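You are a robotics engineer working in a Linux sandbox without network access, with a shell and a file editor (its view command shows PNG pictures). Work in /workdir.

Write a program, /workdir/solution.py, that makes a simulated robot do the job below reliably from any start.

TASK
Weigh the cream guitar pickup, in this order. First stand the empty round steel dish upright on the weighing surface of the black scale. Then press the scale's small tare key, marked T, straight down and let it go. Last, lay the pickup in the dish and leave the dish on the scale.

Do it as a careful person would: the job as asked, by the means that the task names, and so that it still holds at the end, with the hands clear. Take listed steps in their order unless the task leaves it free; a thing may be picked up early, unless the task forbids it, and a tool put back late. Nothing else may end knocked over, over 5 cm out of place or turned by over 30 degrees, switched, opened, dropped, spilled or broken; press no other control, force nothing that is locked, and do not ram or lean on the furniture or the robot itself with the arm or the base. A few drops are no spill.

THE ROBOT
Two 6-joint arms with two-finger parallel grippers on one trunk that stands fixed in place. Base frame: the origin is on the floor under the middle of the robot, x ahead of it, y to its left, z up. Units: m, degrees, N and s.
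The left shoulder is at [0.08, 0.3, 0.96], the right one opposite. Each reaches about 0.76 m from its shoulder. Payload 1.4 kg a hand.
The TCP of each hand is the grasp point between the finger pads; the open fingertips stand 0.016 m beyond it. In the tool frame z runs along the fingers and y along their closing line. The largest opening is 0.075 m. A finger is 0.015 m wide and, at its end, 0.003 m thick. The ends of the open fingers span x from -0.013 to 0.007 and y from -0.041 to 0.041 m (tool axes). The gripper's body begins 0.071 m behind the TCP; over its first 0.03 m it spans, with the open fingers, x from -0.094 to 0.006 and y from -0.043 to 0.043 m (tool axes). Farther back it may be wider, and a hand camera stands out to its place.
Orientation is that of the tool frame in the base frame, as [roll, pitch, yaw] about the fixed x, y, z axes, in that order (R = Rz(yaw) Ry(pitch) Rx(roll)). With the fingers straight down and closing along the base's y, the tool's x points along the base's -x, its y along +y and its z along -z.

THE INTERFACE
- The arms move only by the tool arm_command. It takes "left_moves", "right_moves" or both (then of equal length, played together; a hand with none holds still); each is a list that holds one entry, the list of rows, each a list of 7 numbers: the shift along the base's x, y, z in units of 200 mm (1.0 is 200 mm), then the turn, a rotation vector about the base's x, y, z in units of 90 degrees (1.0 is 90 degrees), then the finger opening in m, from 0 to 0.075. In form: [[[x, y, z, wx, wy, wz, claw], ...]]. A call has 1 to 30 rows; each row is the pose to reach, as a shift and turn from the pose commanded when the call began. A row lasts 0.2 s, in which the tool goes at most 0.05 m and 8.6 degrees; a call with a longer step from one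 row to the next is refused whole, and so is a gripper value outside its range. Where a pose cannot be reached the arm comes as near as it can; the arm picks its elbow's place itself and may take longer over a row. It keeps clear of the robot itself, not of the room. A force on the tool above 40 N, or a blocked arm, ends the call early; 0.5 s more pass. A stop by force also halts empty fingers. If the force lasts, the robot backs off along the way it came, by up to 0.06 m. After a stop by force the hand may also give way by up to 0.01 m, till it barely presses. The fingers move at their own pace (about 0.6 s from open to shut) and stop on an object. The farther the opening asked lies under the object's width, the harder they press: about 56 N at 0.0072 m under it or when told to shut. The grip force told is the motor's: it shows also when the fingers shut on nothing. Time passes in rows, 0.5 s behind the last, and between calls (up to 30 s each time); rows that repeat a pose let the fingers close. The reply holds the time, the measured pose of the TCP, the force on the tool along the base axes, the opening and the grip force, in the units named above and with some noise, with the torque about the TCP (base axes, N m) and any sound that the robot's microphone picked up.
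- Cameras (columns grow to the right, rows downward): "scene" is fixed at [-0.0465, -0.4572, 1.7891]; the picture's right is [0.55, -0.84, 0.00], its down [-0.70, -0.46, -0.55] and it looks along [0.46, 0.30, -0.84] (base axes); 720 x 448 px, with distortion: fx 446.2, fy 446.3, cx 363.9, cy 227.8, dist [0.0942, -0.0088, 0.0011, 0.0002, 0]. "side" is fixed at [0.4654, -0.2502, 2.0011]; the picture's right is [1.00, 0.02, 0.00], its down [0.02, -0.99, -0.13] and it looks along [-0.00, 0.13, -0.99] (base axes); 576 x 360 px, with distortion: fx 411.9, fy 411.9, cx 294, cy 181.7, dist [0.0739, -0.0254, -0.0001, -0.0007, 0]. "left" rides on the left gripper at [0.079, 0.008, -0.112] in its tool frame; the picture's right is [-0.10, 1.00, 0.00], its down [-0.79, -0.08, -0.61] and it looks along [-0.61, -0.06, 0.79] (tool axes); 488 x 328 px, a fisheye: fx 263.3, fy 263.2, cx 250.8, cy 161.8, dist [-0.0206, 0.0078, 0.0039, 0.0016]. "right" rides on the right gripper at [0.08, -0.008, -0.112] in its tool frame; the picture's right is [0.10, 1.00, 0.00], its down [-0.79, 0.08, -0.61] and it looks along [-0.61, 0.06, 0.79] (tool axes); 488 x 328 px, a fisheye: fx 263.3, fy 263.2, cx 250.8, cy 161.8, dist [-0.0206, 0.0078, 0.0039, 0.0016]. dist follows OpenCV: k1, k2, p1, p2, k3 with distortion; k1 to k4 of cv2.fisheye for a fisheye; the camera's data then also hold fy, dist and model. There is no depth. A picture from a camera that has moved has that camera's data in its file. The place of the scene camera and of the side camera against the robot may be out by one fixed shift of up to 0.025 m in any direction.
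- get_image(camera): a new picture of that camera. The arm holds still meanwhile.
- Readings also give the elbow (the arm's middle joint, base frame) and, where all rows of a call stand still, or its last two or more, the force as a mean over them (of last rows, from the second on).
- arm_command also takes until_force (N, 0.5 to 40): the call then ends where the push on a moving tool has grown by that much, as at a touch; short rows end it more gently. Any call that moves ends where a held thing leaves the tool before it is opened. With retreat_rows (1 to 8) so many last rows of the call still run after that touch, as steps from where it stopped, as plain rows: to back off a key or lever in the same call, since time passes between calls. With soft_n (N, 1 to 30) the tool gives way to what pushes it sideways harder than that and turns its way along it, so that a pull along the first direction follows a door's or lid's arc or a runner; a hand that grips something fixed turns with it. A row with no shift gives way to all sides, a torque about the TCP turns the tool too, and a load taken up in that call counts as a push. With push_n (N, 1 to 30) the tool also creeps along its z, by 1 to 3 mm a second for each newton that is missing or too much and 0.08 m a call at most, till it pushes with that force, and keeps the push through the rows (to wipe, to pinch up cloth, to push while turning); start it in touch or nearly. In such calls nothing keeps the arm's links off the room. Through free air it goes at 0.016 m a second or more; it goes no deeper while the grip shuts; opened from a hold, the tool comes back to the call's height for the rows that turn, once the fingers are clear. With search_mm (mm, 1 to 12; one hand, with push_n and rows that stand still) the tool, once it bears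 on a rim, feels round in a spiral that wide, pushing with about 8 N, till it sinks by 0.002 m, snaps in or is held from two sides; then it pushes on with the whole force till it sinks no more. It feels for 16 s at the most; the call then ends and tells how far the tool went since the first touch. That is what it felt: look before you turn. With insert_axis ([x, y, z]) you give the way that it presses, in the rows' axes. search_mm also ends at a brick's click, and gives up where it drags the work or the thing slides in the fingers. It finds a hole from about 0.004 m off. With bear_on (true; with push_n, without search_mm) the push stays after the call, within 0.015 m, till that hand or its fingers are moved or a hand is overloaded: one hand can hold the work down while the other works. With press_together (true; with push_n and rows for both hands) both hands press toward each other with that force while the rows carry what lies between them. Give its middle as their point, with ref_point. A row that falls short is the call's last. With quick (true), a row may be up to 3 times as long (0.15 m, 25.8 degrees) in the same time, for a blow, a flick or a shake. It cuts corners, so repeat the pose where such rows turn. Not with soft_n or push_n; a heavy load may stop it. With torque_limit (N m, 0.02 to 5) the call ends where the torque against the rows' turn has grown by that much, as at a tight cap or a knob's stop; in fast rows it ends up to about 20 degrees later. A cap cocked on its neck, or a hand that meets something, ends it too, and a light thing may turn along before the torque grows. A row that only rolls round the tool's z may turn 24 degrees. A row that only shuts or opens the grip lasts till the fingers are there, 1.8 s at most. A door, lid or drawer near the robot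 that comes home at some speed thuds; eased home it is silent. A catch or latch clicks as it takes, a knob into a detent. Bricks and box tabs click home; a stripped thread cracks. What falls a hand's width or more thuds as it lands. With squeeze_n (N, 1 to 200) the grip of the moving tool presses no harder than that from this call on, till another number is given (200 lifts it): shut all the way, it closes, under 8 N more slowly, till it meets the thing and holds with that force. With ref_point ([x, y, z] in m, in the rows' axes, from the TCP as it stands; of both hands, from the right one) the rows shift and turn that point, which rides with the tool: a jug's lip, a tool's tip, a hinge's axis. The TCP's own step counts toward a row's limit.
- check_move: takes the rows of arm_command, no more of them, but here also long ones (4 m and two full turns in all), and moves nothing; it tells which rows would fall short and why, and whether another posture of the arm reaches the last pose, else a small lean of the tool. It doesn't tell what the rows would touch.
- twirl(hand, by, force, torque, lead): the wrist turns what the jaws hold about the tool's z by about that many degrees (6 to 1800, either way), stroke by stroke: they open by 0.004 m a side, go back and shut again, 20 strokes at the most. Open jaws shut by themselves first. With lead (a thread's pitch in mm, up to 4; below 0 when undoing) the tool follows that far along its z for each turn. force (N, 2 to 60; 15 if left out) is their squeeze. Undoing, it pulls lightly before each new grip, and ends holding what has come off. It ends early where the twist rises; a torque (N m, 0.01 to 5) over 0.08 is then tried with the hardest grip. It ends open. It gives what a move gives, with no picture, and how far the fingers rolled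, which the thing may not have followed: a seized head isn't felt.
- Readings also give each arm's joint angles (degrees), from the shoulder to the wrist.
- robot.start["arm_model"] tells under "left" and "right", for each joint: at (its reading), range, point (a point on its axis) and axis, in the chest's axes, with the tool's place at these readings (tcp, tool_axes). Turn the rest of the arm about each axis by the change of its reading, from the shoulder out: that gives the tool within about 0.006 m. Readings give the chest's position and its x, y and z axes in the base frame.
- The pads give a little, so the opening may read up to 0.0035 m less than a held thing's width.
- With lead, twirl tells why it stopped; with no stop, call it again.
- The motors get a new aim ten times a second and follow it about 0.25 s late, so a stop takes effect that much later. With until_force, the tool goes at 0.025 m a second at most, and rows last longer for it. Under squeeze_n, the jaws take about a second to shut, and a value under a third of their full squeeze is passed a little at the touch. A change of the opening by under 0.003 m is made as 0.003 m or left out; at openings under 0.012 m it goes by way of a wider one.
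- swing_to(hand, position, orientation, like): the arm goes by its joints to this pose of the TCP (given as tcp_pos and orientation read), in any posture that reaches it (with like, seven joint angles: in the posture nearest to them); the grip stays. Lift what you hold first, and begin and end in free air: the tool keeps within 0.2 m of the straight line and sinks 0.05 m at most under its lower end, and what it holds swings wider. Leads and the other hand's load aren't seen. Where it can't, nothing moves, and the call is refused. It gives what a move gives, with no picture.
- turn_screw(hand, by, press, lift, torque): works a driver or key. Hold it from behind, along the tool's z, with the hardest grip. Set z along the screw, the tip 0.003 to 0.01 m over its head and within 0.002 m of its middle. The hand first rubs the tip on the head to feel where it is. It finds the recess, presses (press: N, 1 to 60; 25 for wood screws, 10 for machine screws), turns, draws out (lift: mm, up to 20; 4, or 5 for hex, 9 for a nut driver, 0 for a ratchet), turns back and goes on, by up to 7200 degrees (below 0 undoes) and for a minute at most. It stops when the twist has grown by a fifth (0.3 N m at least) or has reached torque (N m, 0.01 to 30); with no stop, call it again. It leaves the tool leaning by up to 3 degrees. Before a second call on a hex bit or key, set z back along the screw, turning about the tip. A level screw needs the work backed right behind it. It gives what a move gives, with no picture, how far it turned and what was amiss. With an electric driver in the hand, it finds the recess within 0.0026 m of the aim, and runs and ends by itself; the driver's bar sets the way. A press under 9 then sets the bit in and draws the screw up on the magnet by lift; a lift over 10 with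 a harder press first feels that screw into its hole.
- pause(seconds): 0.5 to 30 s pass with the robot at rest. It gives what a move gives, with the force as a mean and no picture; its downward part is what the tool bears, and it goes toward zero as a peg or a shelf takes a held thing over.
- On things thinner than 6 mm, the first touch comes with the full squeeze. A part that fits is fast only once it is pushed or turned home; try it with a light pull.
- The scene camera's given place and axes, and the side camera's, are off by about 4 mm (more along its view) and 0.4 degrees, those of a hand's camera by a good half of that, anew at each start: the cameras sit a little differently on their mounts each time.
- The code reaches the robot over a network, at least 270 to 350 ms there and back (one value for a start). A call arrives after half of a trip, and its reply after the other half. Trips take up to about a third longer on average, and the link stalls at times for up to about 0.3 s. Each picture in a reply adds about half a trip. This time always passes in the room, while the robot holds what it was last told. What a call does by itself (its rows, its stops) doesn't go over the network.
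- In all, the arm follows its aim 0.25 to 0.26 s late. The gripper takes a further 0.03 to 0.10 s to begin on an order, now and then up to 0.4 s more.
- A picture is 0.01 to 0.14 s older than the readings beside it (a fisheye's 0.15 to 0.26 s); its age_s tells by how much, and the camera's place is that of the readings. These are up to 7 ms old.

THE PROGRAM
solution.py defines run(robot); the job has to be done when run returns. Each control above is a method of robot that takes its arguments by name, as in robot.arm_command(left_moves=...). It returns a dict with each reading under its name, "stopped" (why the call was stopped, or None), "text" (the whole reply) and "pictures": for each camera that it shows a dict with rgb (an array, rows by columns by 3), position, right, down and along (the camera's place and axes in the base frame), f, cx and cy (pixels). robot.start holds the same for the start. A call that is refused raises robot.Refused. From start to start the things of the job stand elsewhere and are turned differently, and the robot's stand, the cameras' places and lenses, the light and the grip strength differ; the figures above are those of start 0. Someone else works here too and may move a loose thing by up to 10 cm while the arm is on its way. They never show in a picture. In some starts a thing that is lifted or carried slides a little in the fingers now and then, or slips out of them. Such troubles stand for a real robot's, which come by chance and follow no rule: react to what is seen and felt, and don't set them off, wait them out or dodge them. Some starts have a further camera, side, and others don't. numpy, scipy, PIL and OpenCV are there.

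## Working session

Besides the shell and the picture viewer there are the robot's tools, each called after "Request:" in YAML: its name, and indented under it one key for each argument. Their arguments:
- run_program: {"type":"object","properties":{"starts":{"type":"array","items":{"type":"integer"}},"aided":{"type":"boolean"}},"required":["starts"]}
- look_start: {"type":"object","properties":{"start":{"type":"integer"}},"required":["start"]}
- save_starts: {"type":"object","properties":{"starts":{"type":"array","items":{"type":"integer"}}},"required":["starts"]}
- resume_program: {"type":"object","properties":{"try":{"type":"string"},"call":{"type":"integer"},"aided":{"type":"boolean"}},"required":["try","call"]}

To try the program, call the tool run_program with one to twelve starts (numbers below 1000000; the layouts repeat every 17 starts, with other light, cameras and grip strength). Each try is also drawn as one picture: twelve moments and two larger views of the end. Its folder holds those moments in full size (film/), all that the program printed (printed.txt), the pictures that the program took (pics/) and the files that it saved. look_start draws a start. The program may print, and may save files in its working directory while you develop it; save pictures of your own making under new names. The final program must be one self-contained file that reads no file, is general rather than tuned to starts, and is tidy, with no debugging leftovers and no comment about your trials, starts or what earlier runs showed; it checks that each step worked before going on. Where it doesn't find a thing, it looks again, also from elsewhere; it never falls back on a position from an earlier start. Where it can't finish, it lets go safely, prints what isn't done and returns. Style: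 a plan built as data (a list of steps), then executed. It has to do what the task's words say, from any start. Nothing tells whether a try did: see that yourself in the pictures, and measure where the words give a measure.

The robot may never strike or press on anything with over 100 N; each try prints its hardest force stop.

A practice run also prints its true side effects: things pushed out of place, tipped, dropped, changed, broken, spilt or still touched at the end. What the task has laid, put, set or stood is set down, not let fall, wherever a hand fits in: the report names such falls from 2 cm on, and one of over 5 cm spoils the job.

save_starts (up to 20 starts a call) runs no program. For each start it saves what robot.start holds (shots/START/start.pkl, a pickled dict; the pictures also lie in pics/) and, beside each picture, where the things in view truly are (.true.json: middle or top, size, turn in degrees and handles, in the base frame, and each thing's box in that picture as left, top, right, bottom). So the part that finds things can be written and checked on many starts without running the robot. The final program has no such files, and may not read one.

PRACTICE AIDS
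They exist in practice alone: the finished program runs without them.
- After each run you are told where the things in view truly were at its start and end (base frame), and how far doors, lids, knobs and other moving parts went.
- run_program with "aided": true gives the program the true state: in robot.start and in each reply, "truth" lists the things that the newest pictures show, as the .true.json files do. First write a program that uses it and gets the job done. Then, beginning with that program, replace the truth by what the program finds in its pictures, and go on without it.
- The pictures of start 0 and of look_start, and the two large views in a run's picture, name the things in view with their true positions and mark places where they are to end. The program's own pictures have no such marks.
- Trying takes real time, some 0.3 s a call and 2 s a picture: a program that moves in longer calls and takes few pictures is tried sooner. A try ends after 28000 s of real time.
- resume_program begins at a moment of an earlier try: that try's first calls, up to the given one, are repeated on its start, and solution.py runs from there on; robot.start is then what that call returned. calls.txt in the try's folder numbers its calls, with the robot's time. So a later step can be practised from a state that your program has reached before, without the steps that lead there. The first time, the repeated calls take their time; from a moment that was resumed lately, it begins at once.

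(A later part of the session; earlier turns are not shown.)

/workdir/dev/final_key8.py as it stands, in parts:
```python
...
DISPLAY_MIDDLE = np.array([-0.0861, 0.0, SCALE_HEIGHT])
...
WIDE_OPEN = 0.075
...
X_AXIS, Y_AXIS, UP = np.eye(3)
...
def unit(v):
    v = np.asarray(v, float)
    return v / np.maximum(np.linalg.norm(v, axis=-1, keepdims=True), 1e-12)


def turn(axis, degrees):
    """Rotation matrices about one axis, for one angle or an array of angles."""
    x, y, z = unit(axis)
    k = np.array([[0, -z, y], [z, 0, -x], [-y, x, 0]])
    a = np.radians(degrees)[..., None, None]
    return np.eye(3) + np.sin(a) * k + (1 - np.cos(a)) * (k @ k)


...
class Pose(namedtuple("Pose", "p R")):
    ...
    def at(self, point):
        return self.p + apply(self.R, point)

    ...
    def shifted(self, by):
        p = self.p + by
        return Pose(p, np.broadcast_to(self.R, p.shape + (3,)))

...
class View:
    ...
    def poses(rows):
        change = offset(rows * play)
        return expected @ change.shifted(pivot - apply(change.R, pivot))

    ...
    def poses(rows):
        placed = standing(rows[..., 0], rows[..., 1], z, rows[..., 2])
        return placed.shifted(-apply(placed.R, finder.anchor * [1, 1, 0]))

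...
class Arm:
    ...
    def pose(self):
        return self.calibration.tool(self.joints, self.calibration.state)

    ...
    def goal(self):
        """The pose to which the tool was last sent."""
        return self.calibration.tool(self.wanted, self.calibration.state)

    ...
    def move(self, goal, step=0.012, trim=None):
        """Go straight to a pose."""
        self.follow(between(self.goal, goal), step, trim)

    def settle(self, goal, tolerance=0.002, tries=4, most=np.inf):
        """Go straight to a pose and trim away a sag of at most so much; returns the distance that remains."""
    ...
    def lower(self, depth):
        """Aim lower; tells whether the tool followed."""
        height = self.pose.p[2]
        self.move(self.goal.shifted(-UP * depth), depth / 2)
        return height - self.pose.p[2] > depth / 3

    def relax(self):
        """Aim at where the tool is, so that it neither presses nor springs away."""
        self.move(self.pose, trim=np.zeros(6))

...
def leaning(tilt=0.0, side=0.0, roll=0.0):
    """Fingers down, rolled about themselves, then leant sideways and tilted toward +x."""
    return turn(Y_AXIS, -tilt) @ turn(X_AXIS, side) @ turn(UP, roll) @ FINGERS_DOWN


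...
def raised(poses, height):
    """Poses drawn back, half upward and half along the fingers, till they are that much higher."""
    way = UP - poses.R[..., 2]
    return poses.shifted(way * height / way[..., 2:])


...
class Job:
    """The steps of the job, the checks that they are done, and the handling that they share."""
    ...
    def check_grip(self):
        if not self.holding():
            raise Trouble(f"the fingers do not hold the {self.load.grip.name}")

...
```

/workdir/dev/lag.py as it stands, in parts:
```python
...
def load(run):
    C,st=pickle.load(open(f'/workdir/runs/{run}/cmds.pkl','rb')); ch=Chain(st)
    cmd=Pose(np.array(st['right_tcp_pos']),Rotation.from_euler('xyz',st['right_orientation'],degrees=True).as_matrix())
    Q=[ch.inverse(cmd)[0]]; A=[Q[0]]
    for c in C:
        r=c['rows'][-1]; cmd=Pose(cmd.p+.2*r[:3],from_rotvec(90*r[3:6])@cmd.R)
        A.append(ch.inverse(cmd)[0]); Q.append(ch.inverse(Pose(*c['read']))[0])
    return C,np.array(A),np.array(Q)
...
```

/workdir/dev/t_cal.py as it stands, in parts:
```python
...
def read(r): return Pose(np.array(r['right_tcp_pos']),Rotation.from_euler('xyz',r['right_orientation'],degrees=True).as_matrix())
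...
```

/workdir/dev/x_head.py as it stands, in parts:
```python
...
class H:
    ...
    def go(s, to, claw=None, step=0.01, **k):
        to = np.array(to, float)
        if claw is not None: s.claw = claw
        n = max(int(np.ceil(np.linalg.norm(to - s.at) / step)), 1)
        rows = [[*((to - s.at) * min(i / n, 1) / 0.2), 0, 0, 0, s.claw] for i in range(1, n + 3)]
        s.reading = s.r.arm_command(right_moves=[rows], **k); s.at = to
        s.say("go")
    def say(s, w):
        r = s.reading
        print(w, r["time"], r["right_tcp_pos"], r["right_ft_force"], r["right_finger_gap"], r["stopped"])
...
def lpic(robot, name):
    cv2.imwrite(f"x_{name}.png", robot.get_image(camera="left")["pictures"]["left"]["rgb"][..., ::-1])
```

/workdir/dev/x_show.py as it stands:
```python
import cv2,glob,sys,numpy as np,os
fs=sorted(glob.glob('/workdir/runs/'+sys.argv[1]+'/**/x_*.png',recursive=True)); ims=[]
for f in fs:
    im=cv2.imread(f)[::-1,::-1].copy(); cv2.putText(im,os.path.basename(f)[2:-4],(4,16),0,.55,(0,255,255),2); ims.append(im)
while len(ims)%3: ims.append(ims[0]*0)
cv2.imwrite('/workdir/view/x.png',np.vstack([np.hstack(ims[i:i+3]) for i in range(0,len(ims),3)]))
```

View /workdir/view/x.png

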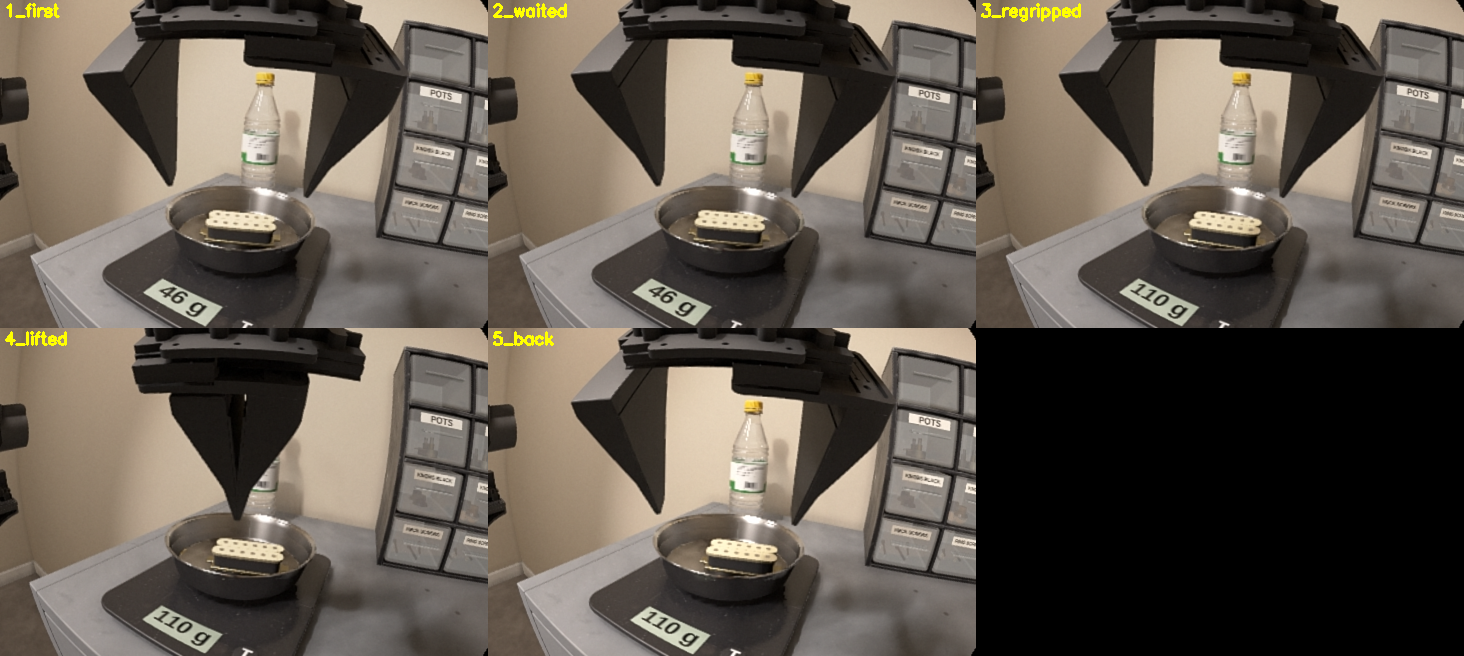

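```bash
cd /workdir; cat >> dev/x_head.py <<'E'
def watch(robot, target):
    sight = np.array([-0.61, -0.06, 0.79]) - 0.2 * np.array([-0.79, -0.08, -0.61]); sight /= np.linalg.norm(sight)
    for yaw, tilt, d in [(-55, 35, .34), (-50, 35, .34), (-45, 35, .34), (-60, 30, .32), (-45, 30, .32), (-45, 40, .36), (-35, 35, .36), (-40, 25, .3)]:
        R = Rot.from_euler("z", yaw, degrees=True).as_matrix() @ Rot.from_euler("y", -tilt, degrees=True).as_matrix() @ np.diag([-1., 1, -1])
        p = np.array(target) - R @ (np.array([0.079, 0.008, -0.112]) + d * sight)
        try:
            robot.swing_to(hand="left", position=p.tolist(), orientation=Rot.from_matrix(R).as_euler("xyz", degrees=True).tolist())
            return print("left to", p, yaw, tilt)
        except robot.Refused as e:
            print("no", p, yaw, tilt, e)
E
cat dev/x_head.py > solution.py; cat >> solution.py <<'E'
def run(robot):
    h = H(robot); h.claw = 0; h.say("start")
    watch(robot, [0.52, -0.062, 0.918])
    lpic(robot, "1_held")
    h.go([0, 0, 0], claw=0.075); lpic(robot, "2_open")
    h.go([-0.02, -0.01, 0.05]); lpic(robot, "3_away")
E
```

```text
(no output)
```

Request:
resume_program:
  try: "041_start5012"
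  call: 70

```text
start 5012: the program ran to its end; ended at 189 s after 6 calls; force stops 0; side effects: none; picture: runs/044_start5012/film.png
truly, at the start (base frame, m): steel parts dish middle [0.628, -0.487, 0.921], turned 10.0 degrees; bench scale pan top [0.608, -0.062, 0.918], turned -90.0 degrees; bench scale tare button middle [0.504, -0.117, 0.919], slid to -0.0 (shut 0.0, open 0.002); cream humbucker pickup middle [0.628, -0.232, 0.909], turned -87.0 degrees; parts dish top [0.628, -0.487, 0.914], turned 10.0 degrees; bench scale middle [0.59, -0.062, 0.909], turned -90.0 degrees
truly, at the end (base frame, m): steel parts dish middle [0.606, -0.059, 0.939], turned 55.0 degrees; bench scale pan top [0.608, -0.062, 0.918], turned -90.0 degrees; bench scale tare button middle [0.504, -0.117, 0.919], slid to -0.0 (shut 0.0, open 0.002); cream humbucker pickup middle [0.603, -0.062, 0.941], turned -67.0 degrees; parts dish top [0.606, -0.059, 0.932], turned 55.0 degrees; bench scale middle [0.59, -0.062, 0.909], turned -90.0 degrees; water bottle middle [0.81, 0.008, 1.006], turned -180.0 degrees; lid middle [0.81, 0.008, 1.11], turned 180.0 degrees; neck screw middle [0.79, -0.24, 0.915], turned -180.0 degrees; black control knob middle [0.794, -0.265, 0.993], turned -180.0 degrees; neck screw middle [0.778, -0.268, 0.915], turned -171.0 degrees; potentiometer middle [0.794, -0.265, 1.073], turned 180.0 degrees; third left parts cabinet drawer middle [0.813, -0.264, 1.002], slid to 0.0 (shut 0.0, open 0.125); bottom left parts cabinet drawer middle [0.813, -0.264, 0.929], slid to 0.0 (shut 0.0, open 0.125); second left parts cabinet drawer middle [0.813, -0.264, 1.075], slid to 0.0 (shut 0.0, open 0.125); black control knob middle [0.829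, -0.265, 0.993], turned -180.0 degrees
truly, parts that move: bench scale tare button slides from 0 (shut) to 2 (open) mm: -0 at the start, -0 to -0 on the way, -0 at the end; bottom left parts cabinet drawer slides from 0 (shut) to 125 (open) mm: 0 at the start, 0 to 0 on the way, 0 at the end; third left parts cabinet drawer slides from 0 (shut) to 125 (open) mm: 0 at the start, 0 to 0 on the way, 0 at the end; second left parts cabinet drawer slides from 0 (shut) to 125 (open) mm: 0 at the start, 0 to 0 on the way, 0 at the end
start 182.0 [0.5942, -0.0556, 0.9686] [-6.9, -4.3, -2.7] 0.0668 None
left to [0.42843794 0.0804169  1.03436001] -55 35
go 185.7 [0.5942, -0.0557, 0.9688] [-4.9, -1.5, -2.3] 0.075 None
go 188.7 [0.5762, -0.0641, 1.0073] [1.0, 0.1, -1.8] 0.075 None
```

```bash
cd /workdir; python3 dev/x_show.py "044_*"
```

```text
(no output)
```

View /workdir/view/x.png

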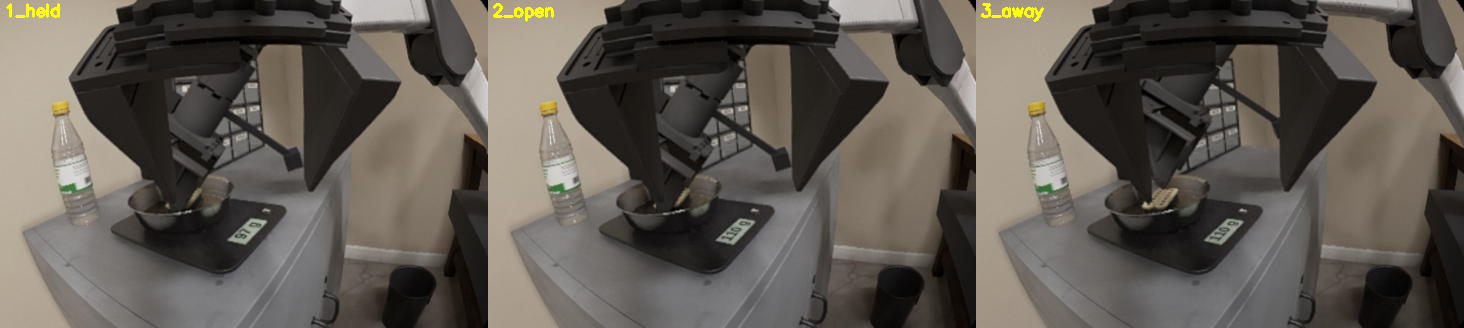

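```bash
cd /workdir; cat dev/x_head.py > solution.py; cat >> solution.py <<'E'
def run(robot):
    h = H(robot); h.say("start")
    watch(robot, [0.52, -0.062, 0.918])
    lpic(robot, "1_open")
    h.go([0, 0, 0], claw=0.0); lpic(robot, "2_shut")
    h.go([0, 0, 0], claw=0.075); lpic(robot, "3_open")
    for i in range(9):
        h.go([0, 0, 0], claw=0.0); h.go([0, 0, 0], claw=0.075); lpic(robot, f"4_{i}_open")
E
```

```text
(no output)
```

Request:
resume_program:
  try: "041_start5012"
  call: 71

```text
start 5012: the program ran to its end; ended at 226 s after 33 calls; force stops 0; side effects: none; picture: runs/045_start5012/film.png
truly, at the start (base frame, m): steel parts dish middle [0.628, -0.487, 0.921], turned 10.0 degrees; bench scale pan top [0.608, -0.062, 0.918], turned -90.0 degrees; bench scale tare button middle [0.504, -0.117, 0.919], slid to -0.0 (shut 0.0, open 0.002); cream humbucker pickup middle [0.628, -0.232, 0.909], turned -87.0 degrees; parts dish top [0.628, -0.487, 0.914], turned 10.0 degrees; bench scale middle [0.59, -0.062, 0.909], turned -90.0 degrees
truly, at the end (base frame, m): steel parts dish middle [0.606, -0.059, 0.939], turned 55.0 degrees; bench scale pan top [0.608, -0.062, 0.918], turned -90.0 degrees; bench scale tare button middle [0.504, -0.117, 0.919], slid to -0.0 (shut 0.0, open 0.002); cream humbucker pickup middle [0.604, -0.062, 0.941], turned -67.0 degrees; parts dish top [0.606, -0.059, 0.932], turned 55.0 degrees; bench scale middle [0.59, -0.062, 0.909], turned -90.0 degrees; water bottle middle [0.81, 0.008, 1.006], turned -180.0 degrees; neck screw middle [0.79, -0.24, 0.915], turned -180.0 degrees; lid middle [0.81, 0.008, 1.11], turned 180.0 degrees; neck screw middle [0.778, -0.268, 0.915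], turned -171.0 degrees; black control knob middle [0.794, -0.265, 0.993], turned -180.0 degrees; bottom left parts cabinet drawer middle [0.813, -0.264, 0.929], slid to 0.0 (shut 0.0, open 0.125); third left parts cabinet drawer middle [0.813, -0.264, 1.002], slid to 0.0 (shut 0.0, open 0.125); potentiometer middle [0.794, -0.265, 1.073], turned 180.0 degrees; neck screw middle [0.802, -0.285, 0.915], turned 171.0 degrees; black control knob middle [0.829, -0.265, 0.993], turned -180.0 degrees
truly, parts that move: bench scale tare button slides from 0 (shut) to 2 (open) mm: -0 at the start, -0 to -0 on the way, -0 at the end; bottom left parts cabinet drawer slides from 0 (shut) to 125 (open) mm: 0 at the start, 0 to 0 on the way, 0 at the end; third left parts cabinet drawer slides from 0 (shut) to 125 (open) mm: 0 at the start, 0 to 0 on the way, 0 at the end
start 183.9 [0.5943, -0.0557, 0.9688] [-4.6, -3.2, -1.6] 0.075 None
left to [0.42843794 0.0804169  1.03436001] -55 35
go 187.6 [0.5943, -0.0558, 0.9689] [-3.2, -1.9, 0.4] 0.0668 None
go 189.9 [0.5944, -0.0558, 0.969] [-5.0, -2.1, -2.3] 0.075 None
go 192.1 [0.5945, -0.0559, 0.969] [-5.0, -2.8, -0.1] 0.0668 None
go 193.8 [0.5945, -0.0559, 0.9691] [-4.0, -2.5, -2.5] 0.075 None
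go 196.1 [0.5944, -0.0555, 0.9692] [-1.4, -1.8, 0.1] 0.0669 None
go 198.0 [0.5944, -0.0557, 0.9692] [-5.5, -2.8, -2.3] 0.075 None
go 200.3 [0.5945, -0.0554, 0.9693] [-2.6, -1.5, 0.0] 0.0669 None
go 202.1 [0.5946, -0.0556, 0.9693] [-3.0, -1.6, -0.8] 0.075 None
go 204.3 [0.5946, -0.0556, 0.9693] [-2.3, -2.0, -0.1] 0.0669 None
go 205.8 [0.5947, -0.0557, 0.9693] [-3.3, -2.3, 0.0] 0.075 None
go 208.6 [0.5947, -0.0555, 0.9693] [-2.7, -2.0, -0.1] 0.0669 None
go 210.2 [0.5948, -0.0557, 0.9693] [-2.9, -1.1, -0.8] 0.075 None
go 212.4 [0.5948, -0.0555, 0.9693] [-3.3, -1.5, -0.2] 0.0669 None
go 213.9 [0.5949, -0.0558, 0.9692] [-2.8, -1.2, -1.1] 0.075 None
go 216.2 [0.5948, -0.0557, 0.9692] [-3.7, -1.7, -0.9] 0.0669 None
go 217.9 [0.5948, -0.0557, 0.9693] [-1.9, -1.4, -0.7] 0.075 None
go 220.1 [0.5949, -0.0558, 0.9693] [-3.8, -3.0, -0.5] 0.0669 None
go 221.6 [0.5956, -0.0554, 0.9698] [-2.7, -1.2, -1.4] 0.075 None
go 223.8 [0.5959, -0.055, 0.9702] [5.6, 3.0, 2.0] 0.0668 None
go 225.5 [0.5957, -0.0548, 0.9687] [2.5, 0.9, 0.6] 0.075 None
```

```bash
cd /workdir; cat > dev/x_crop.py <<'E'
import cv2,glob,sys,numpy as np,os
fs=sorted(glob.glob('/workdir/runs/'+sys.argv[1]+'/**/x_*.png',recursive=True)); ims=[]
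for f in fs:
    im=cv2.imread(f)[::-1,::-1]; M=cv2.getRotationMatrix2D((247,231),-45,2.6); M[:,2]+=np.array([75,45])-[247,231]
    im=cv2.warpAffine(np.ascontiguousarray(im),M,(150,80),flags=cv2.INTER_CUBIC); cv2.putText(im,os.path.basename(f)[2:-4],(2,11),0,.4,(0,255,255),1); ims.append(im)
while len(ims)%10: ims.append(ims[0]*0)
cv2.imwrite('/workdir/view/x.png',np.vstack([np.hstack(ims[i:i+10]) for i in range(0,len(ims),10)]))
E
python3 dev/x_crop.py "045_*"
```

```text
(no output)
```

View /workdir/view/x.png

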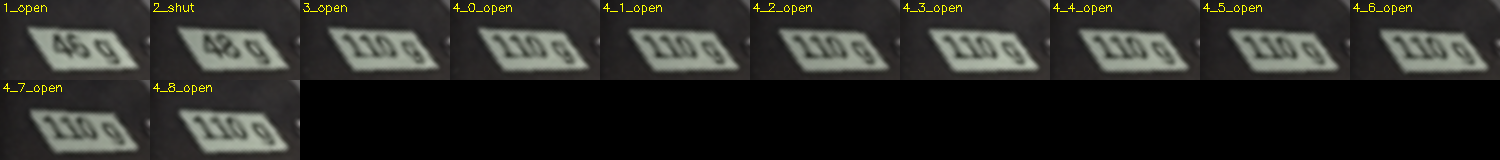

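```bash
cd /workdir; cat > dev/hook_cycle.py <<'E'

# ======== development: repeated set-downs, with the left camera on the display
CYCLES, VARIANTS = 90, "AAB"
def _watch(robot, target):
    sight = unit(np.array([-0.61, -0.06, 0.79]) - 0.2 * np.array([-0.79, -0.08, -0.61]))
    for yaw, tilt, d in [(-55, 35, .34), (-50, 35, .34), (-45, 35, .34), (-60, 30, .32), (-45, 30, .32), (-45, 40, .36), (-35, 35, .36), (-40, 25, .3)]:
        R = turn(UP, yaw) @ leaning(tilt)
        p = np.array(target) - R @ (np.array([0.079, 0.008, -0.112]) + d * sight)
        try:
            return robot.swing_to(hand="left", position=p.tolist(), orientation=Rotation.from_matrix(R).as_euler("xyz", degrees=True).tolist())
        except robot.Refused:
            pass
_set_down = Job.set_down
def _cycles(self, rest):
    if self.load.grip.name != "pickup" or getattr(self, "cycled", False):
        return _set_down(self, rest)
    self.cycled = True
    arm, grip, robot = self.arm, self.load.grip, self.arm.robot
    _watch(robot, self.room.poses["scale"].at(DISPLAY_MIDDLE) + [0.016, 0, 0])
    log, pics, home, trim = open("cycles.txt", "w"), [], None, arm.trim
    print("gap", arm.gap, file=log)
    try:
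        for i in range(CYCLES):
            variant = VARIANTS[i % len(VARIANTS)]
            arm.move(raised(rest, 0.008), 0.006)
            arm.move(rest, 0.003, np.zeros(6))
            for _ in range(6):
                if not arm.lower(0.004):
                    break
            self.check_grip()
            arm.relax()
            home = home or arm.pose
            z, n = arm.pose.p[2], 0
            if variant == "B":
                while n < 4 and arm.pose.p[2] < z + 0.0015:
                    arm.move(arm.goal.shifted(UP * 0.002)); n += 1
            rise = arm.pose.p[2] - z
            arm.grip(min(arm.gap + grip.release, WIDE_OPEN))
            pics.append(robot.get_image(camera="left")["pictures"]["left"]["rgb"])
            print(i, variant, n, f"rise {rise*1e3:.1f} after {(arm.pose.p[2]-z)*1e3:.1f} z {(z-home.p[2])*1e3:.1f}", file=log, flush=True)
            arm.settle(home, 0.001, tries=2, most=0.004)
            arm.grip(0.0)
            arm.move(raised(rest, 0.02), trim=trim)
    finally:
        np.savez_compressed("cycles.npz", pics=np.array(pics))
    _set_down(self, rest)
Job.set_down = _cycles
E
cat dev/final_key8.py dev/hook_cycle.py > solution.py; python3 -m py_compile solution.py
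```

```text
(no output)
```

Request:
run_program:
  starts: [5012,103,158]

```text
start 5012: the program ran to its end; ended at 606 s after 290 calls; force stops 0; side effects: none; picture: runs/046_start5012/film.png
truly, at the start (base frame, m): steel parts dish middle [0.628, -0.487, 0.921], turned 10.0 degrees; bench scale pan top [0.608, -0.062, 0.918], turned -90.0 degrees; bench scale tare button middle [0.504, -0.117, 0.919], slid to -0.0 (shut 0.0, open 0.002); cream humbucker pickup middle [0.628, -0.232, 0.909], turned -87.0 degrees; parts dish top [0.628, -0.487, 0.914], turned 10.0 degrees; bench scale middle [0.59, -0.062, 0.909], turned -90.0 degrees
truly, at the end (base frame, m): steel parts dish middle [0.614, -0.063, 0.939], turned 39.0 degrees; bench scale pan top [0.608, -0.062, 0.918], turned -90.0 degrees; bench scale tare button middle [0.504, -0.117, 0.919], slid to -0.0 (shut 0.0, open 0.002); cream humbucker pickup middle [0.616, -0.066, 0.941], turned -66.0 degrees; parts dish top [0.614, -0.063, 0.932], turned 39.0 degrees; bench scale middle [0.59, -0.062, 0.909], turned -90.0 degrees; potentiometer middle [0.794, -0.362, 1.073], turned 180.0 degrees; amber control knob middle [0.795, -0.362, 0.993], turned -180.0 degrees; third second parts cabinet drawer middle [0.813, -0.361, 1.002], slid to 0.0 (shut 0.0, open 0.125); second second parts cabinet drawer middle [0.813, -0.361, 1.075], slid to 0.0 (shut 0.0, open 0.125); third left parts cabinet drawer middle [0.813, -0.264, 1.002], slid to 0.0 (shut 0.0, open 0.125); second left parts cabinet drawer middle [0.813, -0.264, 1.075], slid to 0.0 (shut 0.0, open 0.125); bottom second parts cabinet drawer middle [0.813, -0.361, 0.929], slid to 0.0 (shut 0.0, open 0.125); water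 bottle middle [0.81, 0.008, 1.006], turned -180.0 degrees; lid middle [0.81, 0.008, 1.11], turned 180.0 degrees; third third parts cabinet drawer middle [0.813, -0.458, 1.002], slid to 0.0 (shut 0.0, open 0.125)
truly, parts that move: bench scale tare button slides from 0 (shut) to 2 (open) mm: -0 at the start, -0 to 2 on the way, -0 at the end; third second parts cabinet drawer slides from 0 (shut) to 125 (open) mm: 0 at the start, 0 to 0 on the way, 0 at the end; second second parts cabinet drawer slides from 0 (shut) to 125 (open) mm: 0 at the start, 0 to 0 on the way, 0 at the end; third left parts cabinet drawer slides from 0 (shut) to 125 (open) mm: 0 at the start, 0 to 0 on the way, 0 at the end; second left parts cabinet drawer slides from 0 (shut) to 125 (open) mm: 0 at the start, 0 to 0 on the way, 0 at the end; bottom second parts cabinet drawer slides from 0 (shut) to 125 (open) mm: 0 at the start, 0 to 0 on the way, 0 at the end; third third parts cabinet drawer slides from 0 (shut) to 125 (open) mm: 0 at the start, 0 to 0 on the way, 0 at the end; bottom left parts cabinet drawer slides from 0 (shut) to 125 (open) mm: 0 at the start, 0 to 0 on the way, 0 at the end
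Trying to lay the pickup in the dish: the fingers do not hold the pickup.
Trying to lay the pickup in the dish: the fingers do not hold the pickup.
Done: the pickup lies in the dish on the tared scale.

start 103: the program ran to its end; ended at 452 s after 215 calls; force stops 0; side effects: none; picture: runs/046_start103/film.png
truly, at the start (base frame, m): steel parts dish middle [0.636, -0.367, 0.921], turned -14.0 degrees; bench scale pan top [0.608, 0.016, 0.918], turned -90.0 degrees; bench scale tare button middle [0.504, -0.039, 0.919], slid to -0.0 (shut 0.0, open 0.002); cream humbucker pickup middle [0.687, -0.21, 0.909], turned 98.0 degrees; parts dish top [0.636, -0.367, 0.914], turned -14.0 degrees; bench scale middle [0.59, 0.016, 0.909], turned -90.0 degrees
truly, at the end (base frame, m): steel parts dish middle [0.613, 0.02, 0.939], turned 37.0 degrees; bench scale pan top [0.608, 0.016, 0.918], turned -90.0 degrees; bench scale tare button middle [0.504, -0.039, 0.919], slid to -0.0 (shut 0.0, open 0.002); cream humbucker pickup middle [0.641, 0.031, 0.941], turned 120.0 degrees; parts dish top [0.613, 0.02, 0.932], turned 37.0 degrees; bench scale middle [0.59, 0.016, 0.909], turned -90.0 degrees; potentiometer middle [0.794, -0.362, 1.073], turned 180.0 degrees; amber control knob middle [0.795, -0.362, 0.993], turned -180.0 degrees; potentiometer middle [0.794, -0.265, 1.073], turned 180.0 degrees; water bottle middle [0.81, 0.086, 1.006], turned -180.0 degrees; black control knob middle [0.794, -0.265, 0.993], turned -180.0 degrees; lid middle [0.81, 0.086, 1.11], turned -180.0 degrees; third second parts cabinet drawer middle [0.813, -0.361, 1.002], slid to 0.0 (shut 0.0, open 0.125); second second parts cabinet drawer middle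 [0.813, -0.361, 1.075], slid to 0.0 (shut 0.0, open 0.125); spare bridge post middle [0.8, -0.459, 0.995], turned -171.0 degrees; third left parts cabinet drawer middle [0.813, -0.264, 1.002], slid to 0.0 (shut 0.0, open 0.125)
truly, parts that move: bench scale tare button slides from 0 (shut) to 2 (open) mm: -0 at the start, -0 to 2 on the way, -0 at the end; third second parts cabinet drawer slides from 0 (shut) to 125 (open) mm: 0 at the start, 0 to 0 on the way, 0 at the end; second second parts cabinet drawer slides from 0 (shut) to 125 (open) mm: 0 at the start, 0 to 0 on the way, 0 at the end; third left parts cabinet drawer slides from 0 (shut) to 125 (open) mm: 0 at the start, 0 to 0 on the way, 0 at the end; second left parts cabinet drawer slides from 0 (shut) to 125 (open) mm: 0 at the start, 0 to 0 on the way, 0 at the end; bottom left parts cabinet drawer slides from 0 (shut) to 125 (open) mm: 0 at the start, 0 to 0 on the way, 0 at the end; top left parts cabinet drawer slides from 0 (shut) to 125 (open) mm: 0 at the start, 0 to 0 on the way, 0 at the end; bottom second parts cabinet drawer slides from 0 (shut) to 125 (open) mm: 0 at the start, 0 to 0 on the way, 0 at the end
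Trying to lay the pickup in the dish: the fingers do not hold the pickup.
Trying to lay the pickup in the dish: there is no way to take the pickup.
Trying to lay the pickup in the dish: there is no way to take the pickup.
Trying to lay the pickup in the dish: there is no way to take the pickup.
Trying to lay the pickup in the dish: there is no way to take the pickup.
Trying to lay the pickup in the dish: there is no way to take the pickup.
Trying to lay the pickup in the dish: there is no way to take the pickup.
Trying to lay the pickup in the dish: there is no way to take the pickup.
Not done: lay the pickup in the dish

start 158: the program ran to its end; ended at 2016 s after 1050 calls; force stops 0; side effects: none; picture: runs/046_start158/film.png
truly, at the start (base frame, m): steel parts dish middle [0.557, -0.398, 0.921], turned 130.0 degrees; bench scale pan top [0.608, 0.012, 0.918], turned -90.0 degrees; bench scale tare button middle [0.504, -0.043, 0.919], slid to -0.0 (shut 0.0, open 0.002); cream humbucker pickup middle [0.625, -0.155, 0.909], turned 149.0 degrees; parts dish top [0.557, -0.398, 0.914], turned 130.0 degrees; bench scale middle [0.59, 0.012, 0.909], turned -90.0 degrees
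truly, at the end (base frame, m): steel parts dish middle [0.598, 0.008, 0.939], turned -177.0 degrees; bench scale pan top [0.608, 0.012, 0.918], turned -90.0 degrees; bench scale tare button middle [0.504, -0.043, 0.919], slid to -0.0 (shut 0.0, open 0.002); cream humbucker pickup middle [0.593, 0.002, 0.941], turned -146.0 degrees; parts dish top [0.598, 0.008, 0.932], turned -177.0 degrees; bench scale middle [0.59, 0.012, 0.909], turned -90.0 degrees; amber control knob middle [0.795, -0.362, 0.993], turned -180.0 degrees; third second parts cabinet drawer middle [0.813, -0.361, 1.002], slid to 0.0 (shut 0.0, open 0.125); second second parts cabinet drawer middle [0.813, -0.361, 1.075], slid to 0.0 (shut 0.0, open 0.125); water bottle middle [0.81, 0.082, 1.006], turned -180.0 degrees; third left parts cabinet drawer middle [0.813, -0.264, 1.002], slid to 0.0 (shut 0.0, open 0.125); lid middle [0.81, 0.082, 1.11], turned 180.0 degrees; second left parts cabinet drawer middle [0.813, -0.264, 1.075], slid to 0.0 (shut 0.0, open 0.125); bottom second parts cabinet drawer middle [0.813, -0.361, 0.929], slid to 0.0 (shut 0.0, open 0.125); third third parts cabinet drawer middle [0.813, -0.458, 1.002], slid to 0.0 (shut 0.0, open 0.125); second third parts cabinet drawer middle [0.813, -0.458, 1.075], slid to 0.0 (shut 0.0, open 0.125)
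truly, parts that move: bench scale tare button slides from 0 (shut) to 2 (open) mm: -0 at the start, -0 to 2 on the way, -0 at the end; third second parts cabinet drawer slides from 0 (shut) to 125 (open) mm: 0 at the start, 0 to 0 on the way, 0 at the end; second second parts cabinet drawer slides from 0 (shut) to 125 (open) mm: 0 at the start, 0 to 0 on the way, 0 at the end; third left parts cabinet drawer slides from 0 (shut) to 125 (open) mm: 0 at the start, 0 to 0 on the way, 0 at the end; second left parts cabinet drawer slides from 0 (shut) to 125 (open) mm: 0 at the start, 0 to 0 on the way, 0 at the end; bottom left parts cabinet drawer slides from 0 (shut) to 125 (open) mm: 0 at the start, 0 to 0 on the way, 0 at the end; top left parts cabinet drawer slides from 0 (shut) to 125 (open) mm: 0 at the start, 0 to 0 on the way, 0 at the end; bottom second parts cabinet drawer slides from 0 (shut) to 125 (open) mm: 0 at the start, 0 to 0 on the way, 0 at the end
Trying to lay the pickup in the dish: the fingers do not hold the pickup.
Done: the pickup lies in the dish on the tared scale.
```

```bash
cd /workdir; cat > dev/x_cyc.py <<'E'
import cv2,glob,sys,numpy as np,os
out=[]
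for d in sorted(glob.glob('/workdir/runs/'+sys.argv[1])):
    f=glob.glob(d+'/**/cycles.npz',recursive=True)
    if not f: continue
    P=np.load(f[0])['pics']; L=open(f[0][:-3]+'txt').read().split('\n'); print(d,L[0],len(P)); ims=[]
    B=[l.split() for l in L[1:] if l]
    for v in sorted({b[1] for b in B}): print(v,' '.join(f"{b[2]}:{b[4]}/{b[6]}" for b in B if b[1]==v and v!='A'))
    for im,b in zip(P,B):
        im=np.ascontiguousarray(im[::-1,::-1,::-1]); M=cv2.getRotationMatrix2D((247,231),-42,1.6); M[:,2]+=np.array([48,28])-[247,231]
        im=cv2.warpAffine(im,M,(96,52),flags=cv2.INTER_CUBIC); cv2.putText(im,b[0]+b[1],(1,9),0,.33,(0,255,255),1); ims.append(im)
    while len(ims)%15: ims.append(np.zeros((52,96,3),np.uint8))
    out+=[np.hstack(ims[i:i+15]) for i in range(0,len(ims),15)]+[np.full((4,96*15,3),255,np.uint8)]
cv2.imwrite('/workdir/view/x.png',np.vstack(out))
E
python3 dev/x_cyc.py "046_*"
```

```text
/workdir/runs/046_start103 gap 0.0667 9
A 
B 4:0.3/1.2 4:0.5/2.1 4:0.9/0.5
/workdir/runs/046_start158 gap 0.035 81
A 
B 3:2.0/3.7 1:1.7/3.6 4:0.3/9.0 4:2.6/5.8 4:-0.1/4.5 4:5.0/5.1 4:0.0/0.7 4:2.3/9.4 2:3.6/8.5 4:2.5/10.4 4:2.4/4.0 4:0.6/3.3 2:1.7/1.2 4:0.8/4.9 3:3.4/-0.0 2:3.7/5.1 4:1.0/3.3 4:1.3/8.0 3:5.1/7.5 3:2.1/5.0 2:2.0/2.5 4:1.5/1.7 3:2.0/2.2 4:8.5/8.8 2:6.2/6.4 2:3.5/5.5 1:4.3/4.5
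/workdir/runs/046_start5012 gap 0.0668 14
A 
B 4:9.2/10.2 4:7.5/9.3 3:2.7/3.9 2:2.3/4.1
```

View /workdir/view/x.png

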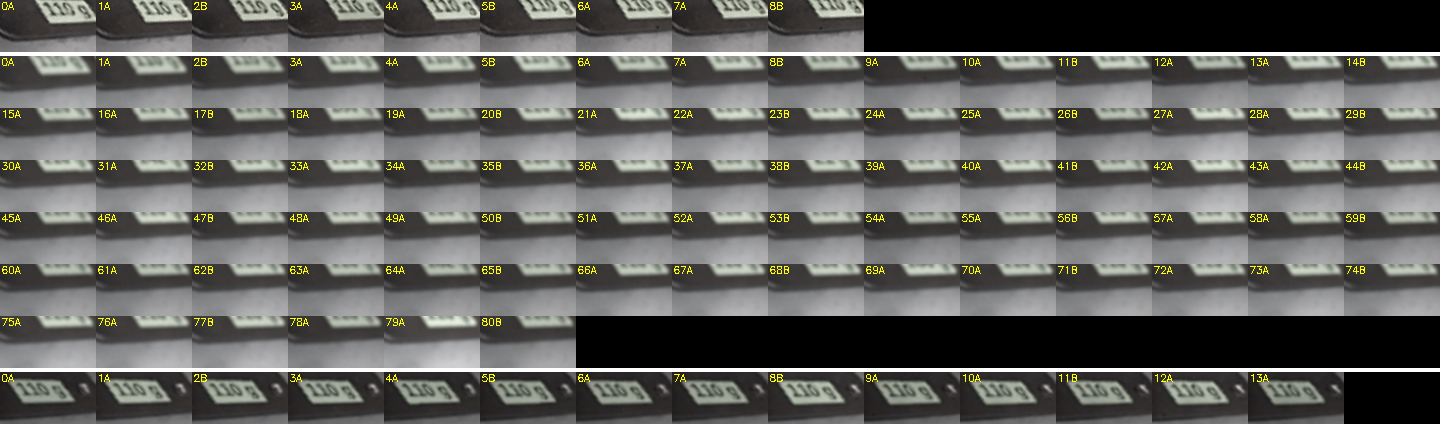

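```bash
cd /workdir; python3 - <<'E'
s=open('dev/x_cyc.py').read()
s=s.replace("im=np.ascontiguousarray(im[::-1,::-1,::-1]); M=cv2.getRotationMatrix2D((247,231),-42,1.6); M[:,2]+=np.array([48,28])-[247,231]",
"im=np.ascontiguousarray(im[::-1,::-1,::-1]); g=cv2.GaussianBlur(im[...,1].astype(np.float32)-im[...,2],(0,0),5)[180:270,200:290]; y,x=np.unravel_index(g.argmax(),g.shape); c=(int(x)+200,int(y)+180); M=cv2.getRotationMatrix2D(c,-42,1.6); M[:,2]+=np.array([48,28])-c")
open('dev/x_cyc.py','w').write(s)
E
python3 dev/x_cyc.py "046_*" >/dev/null
```

```text
(no output)
```

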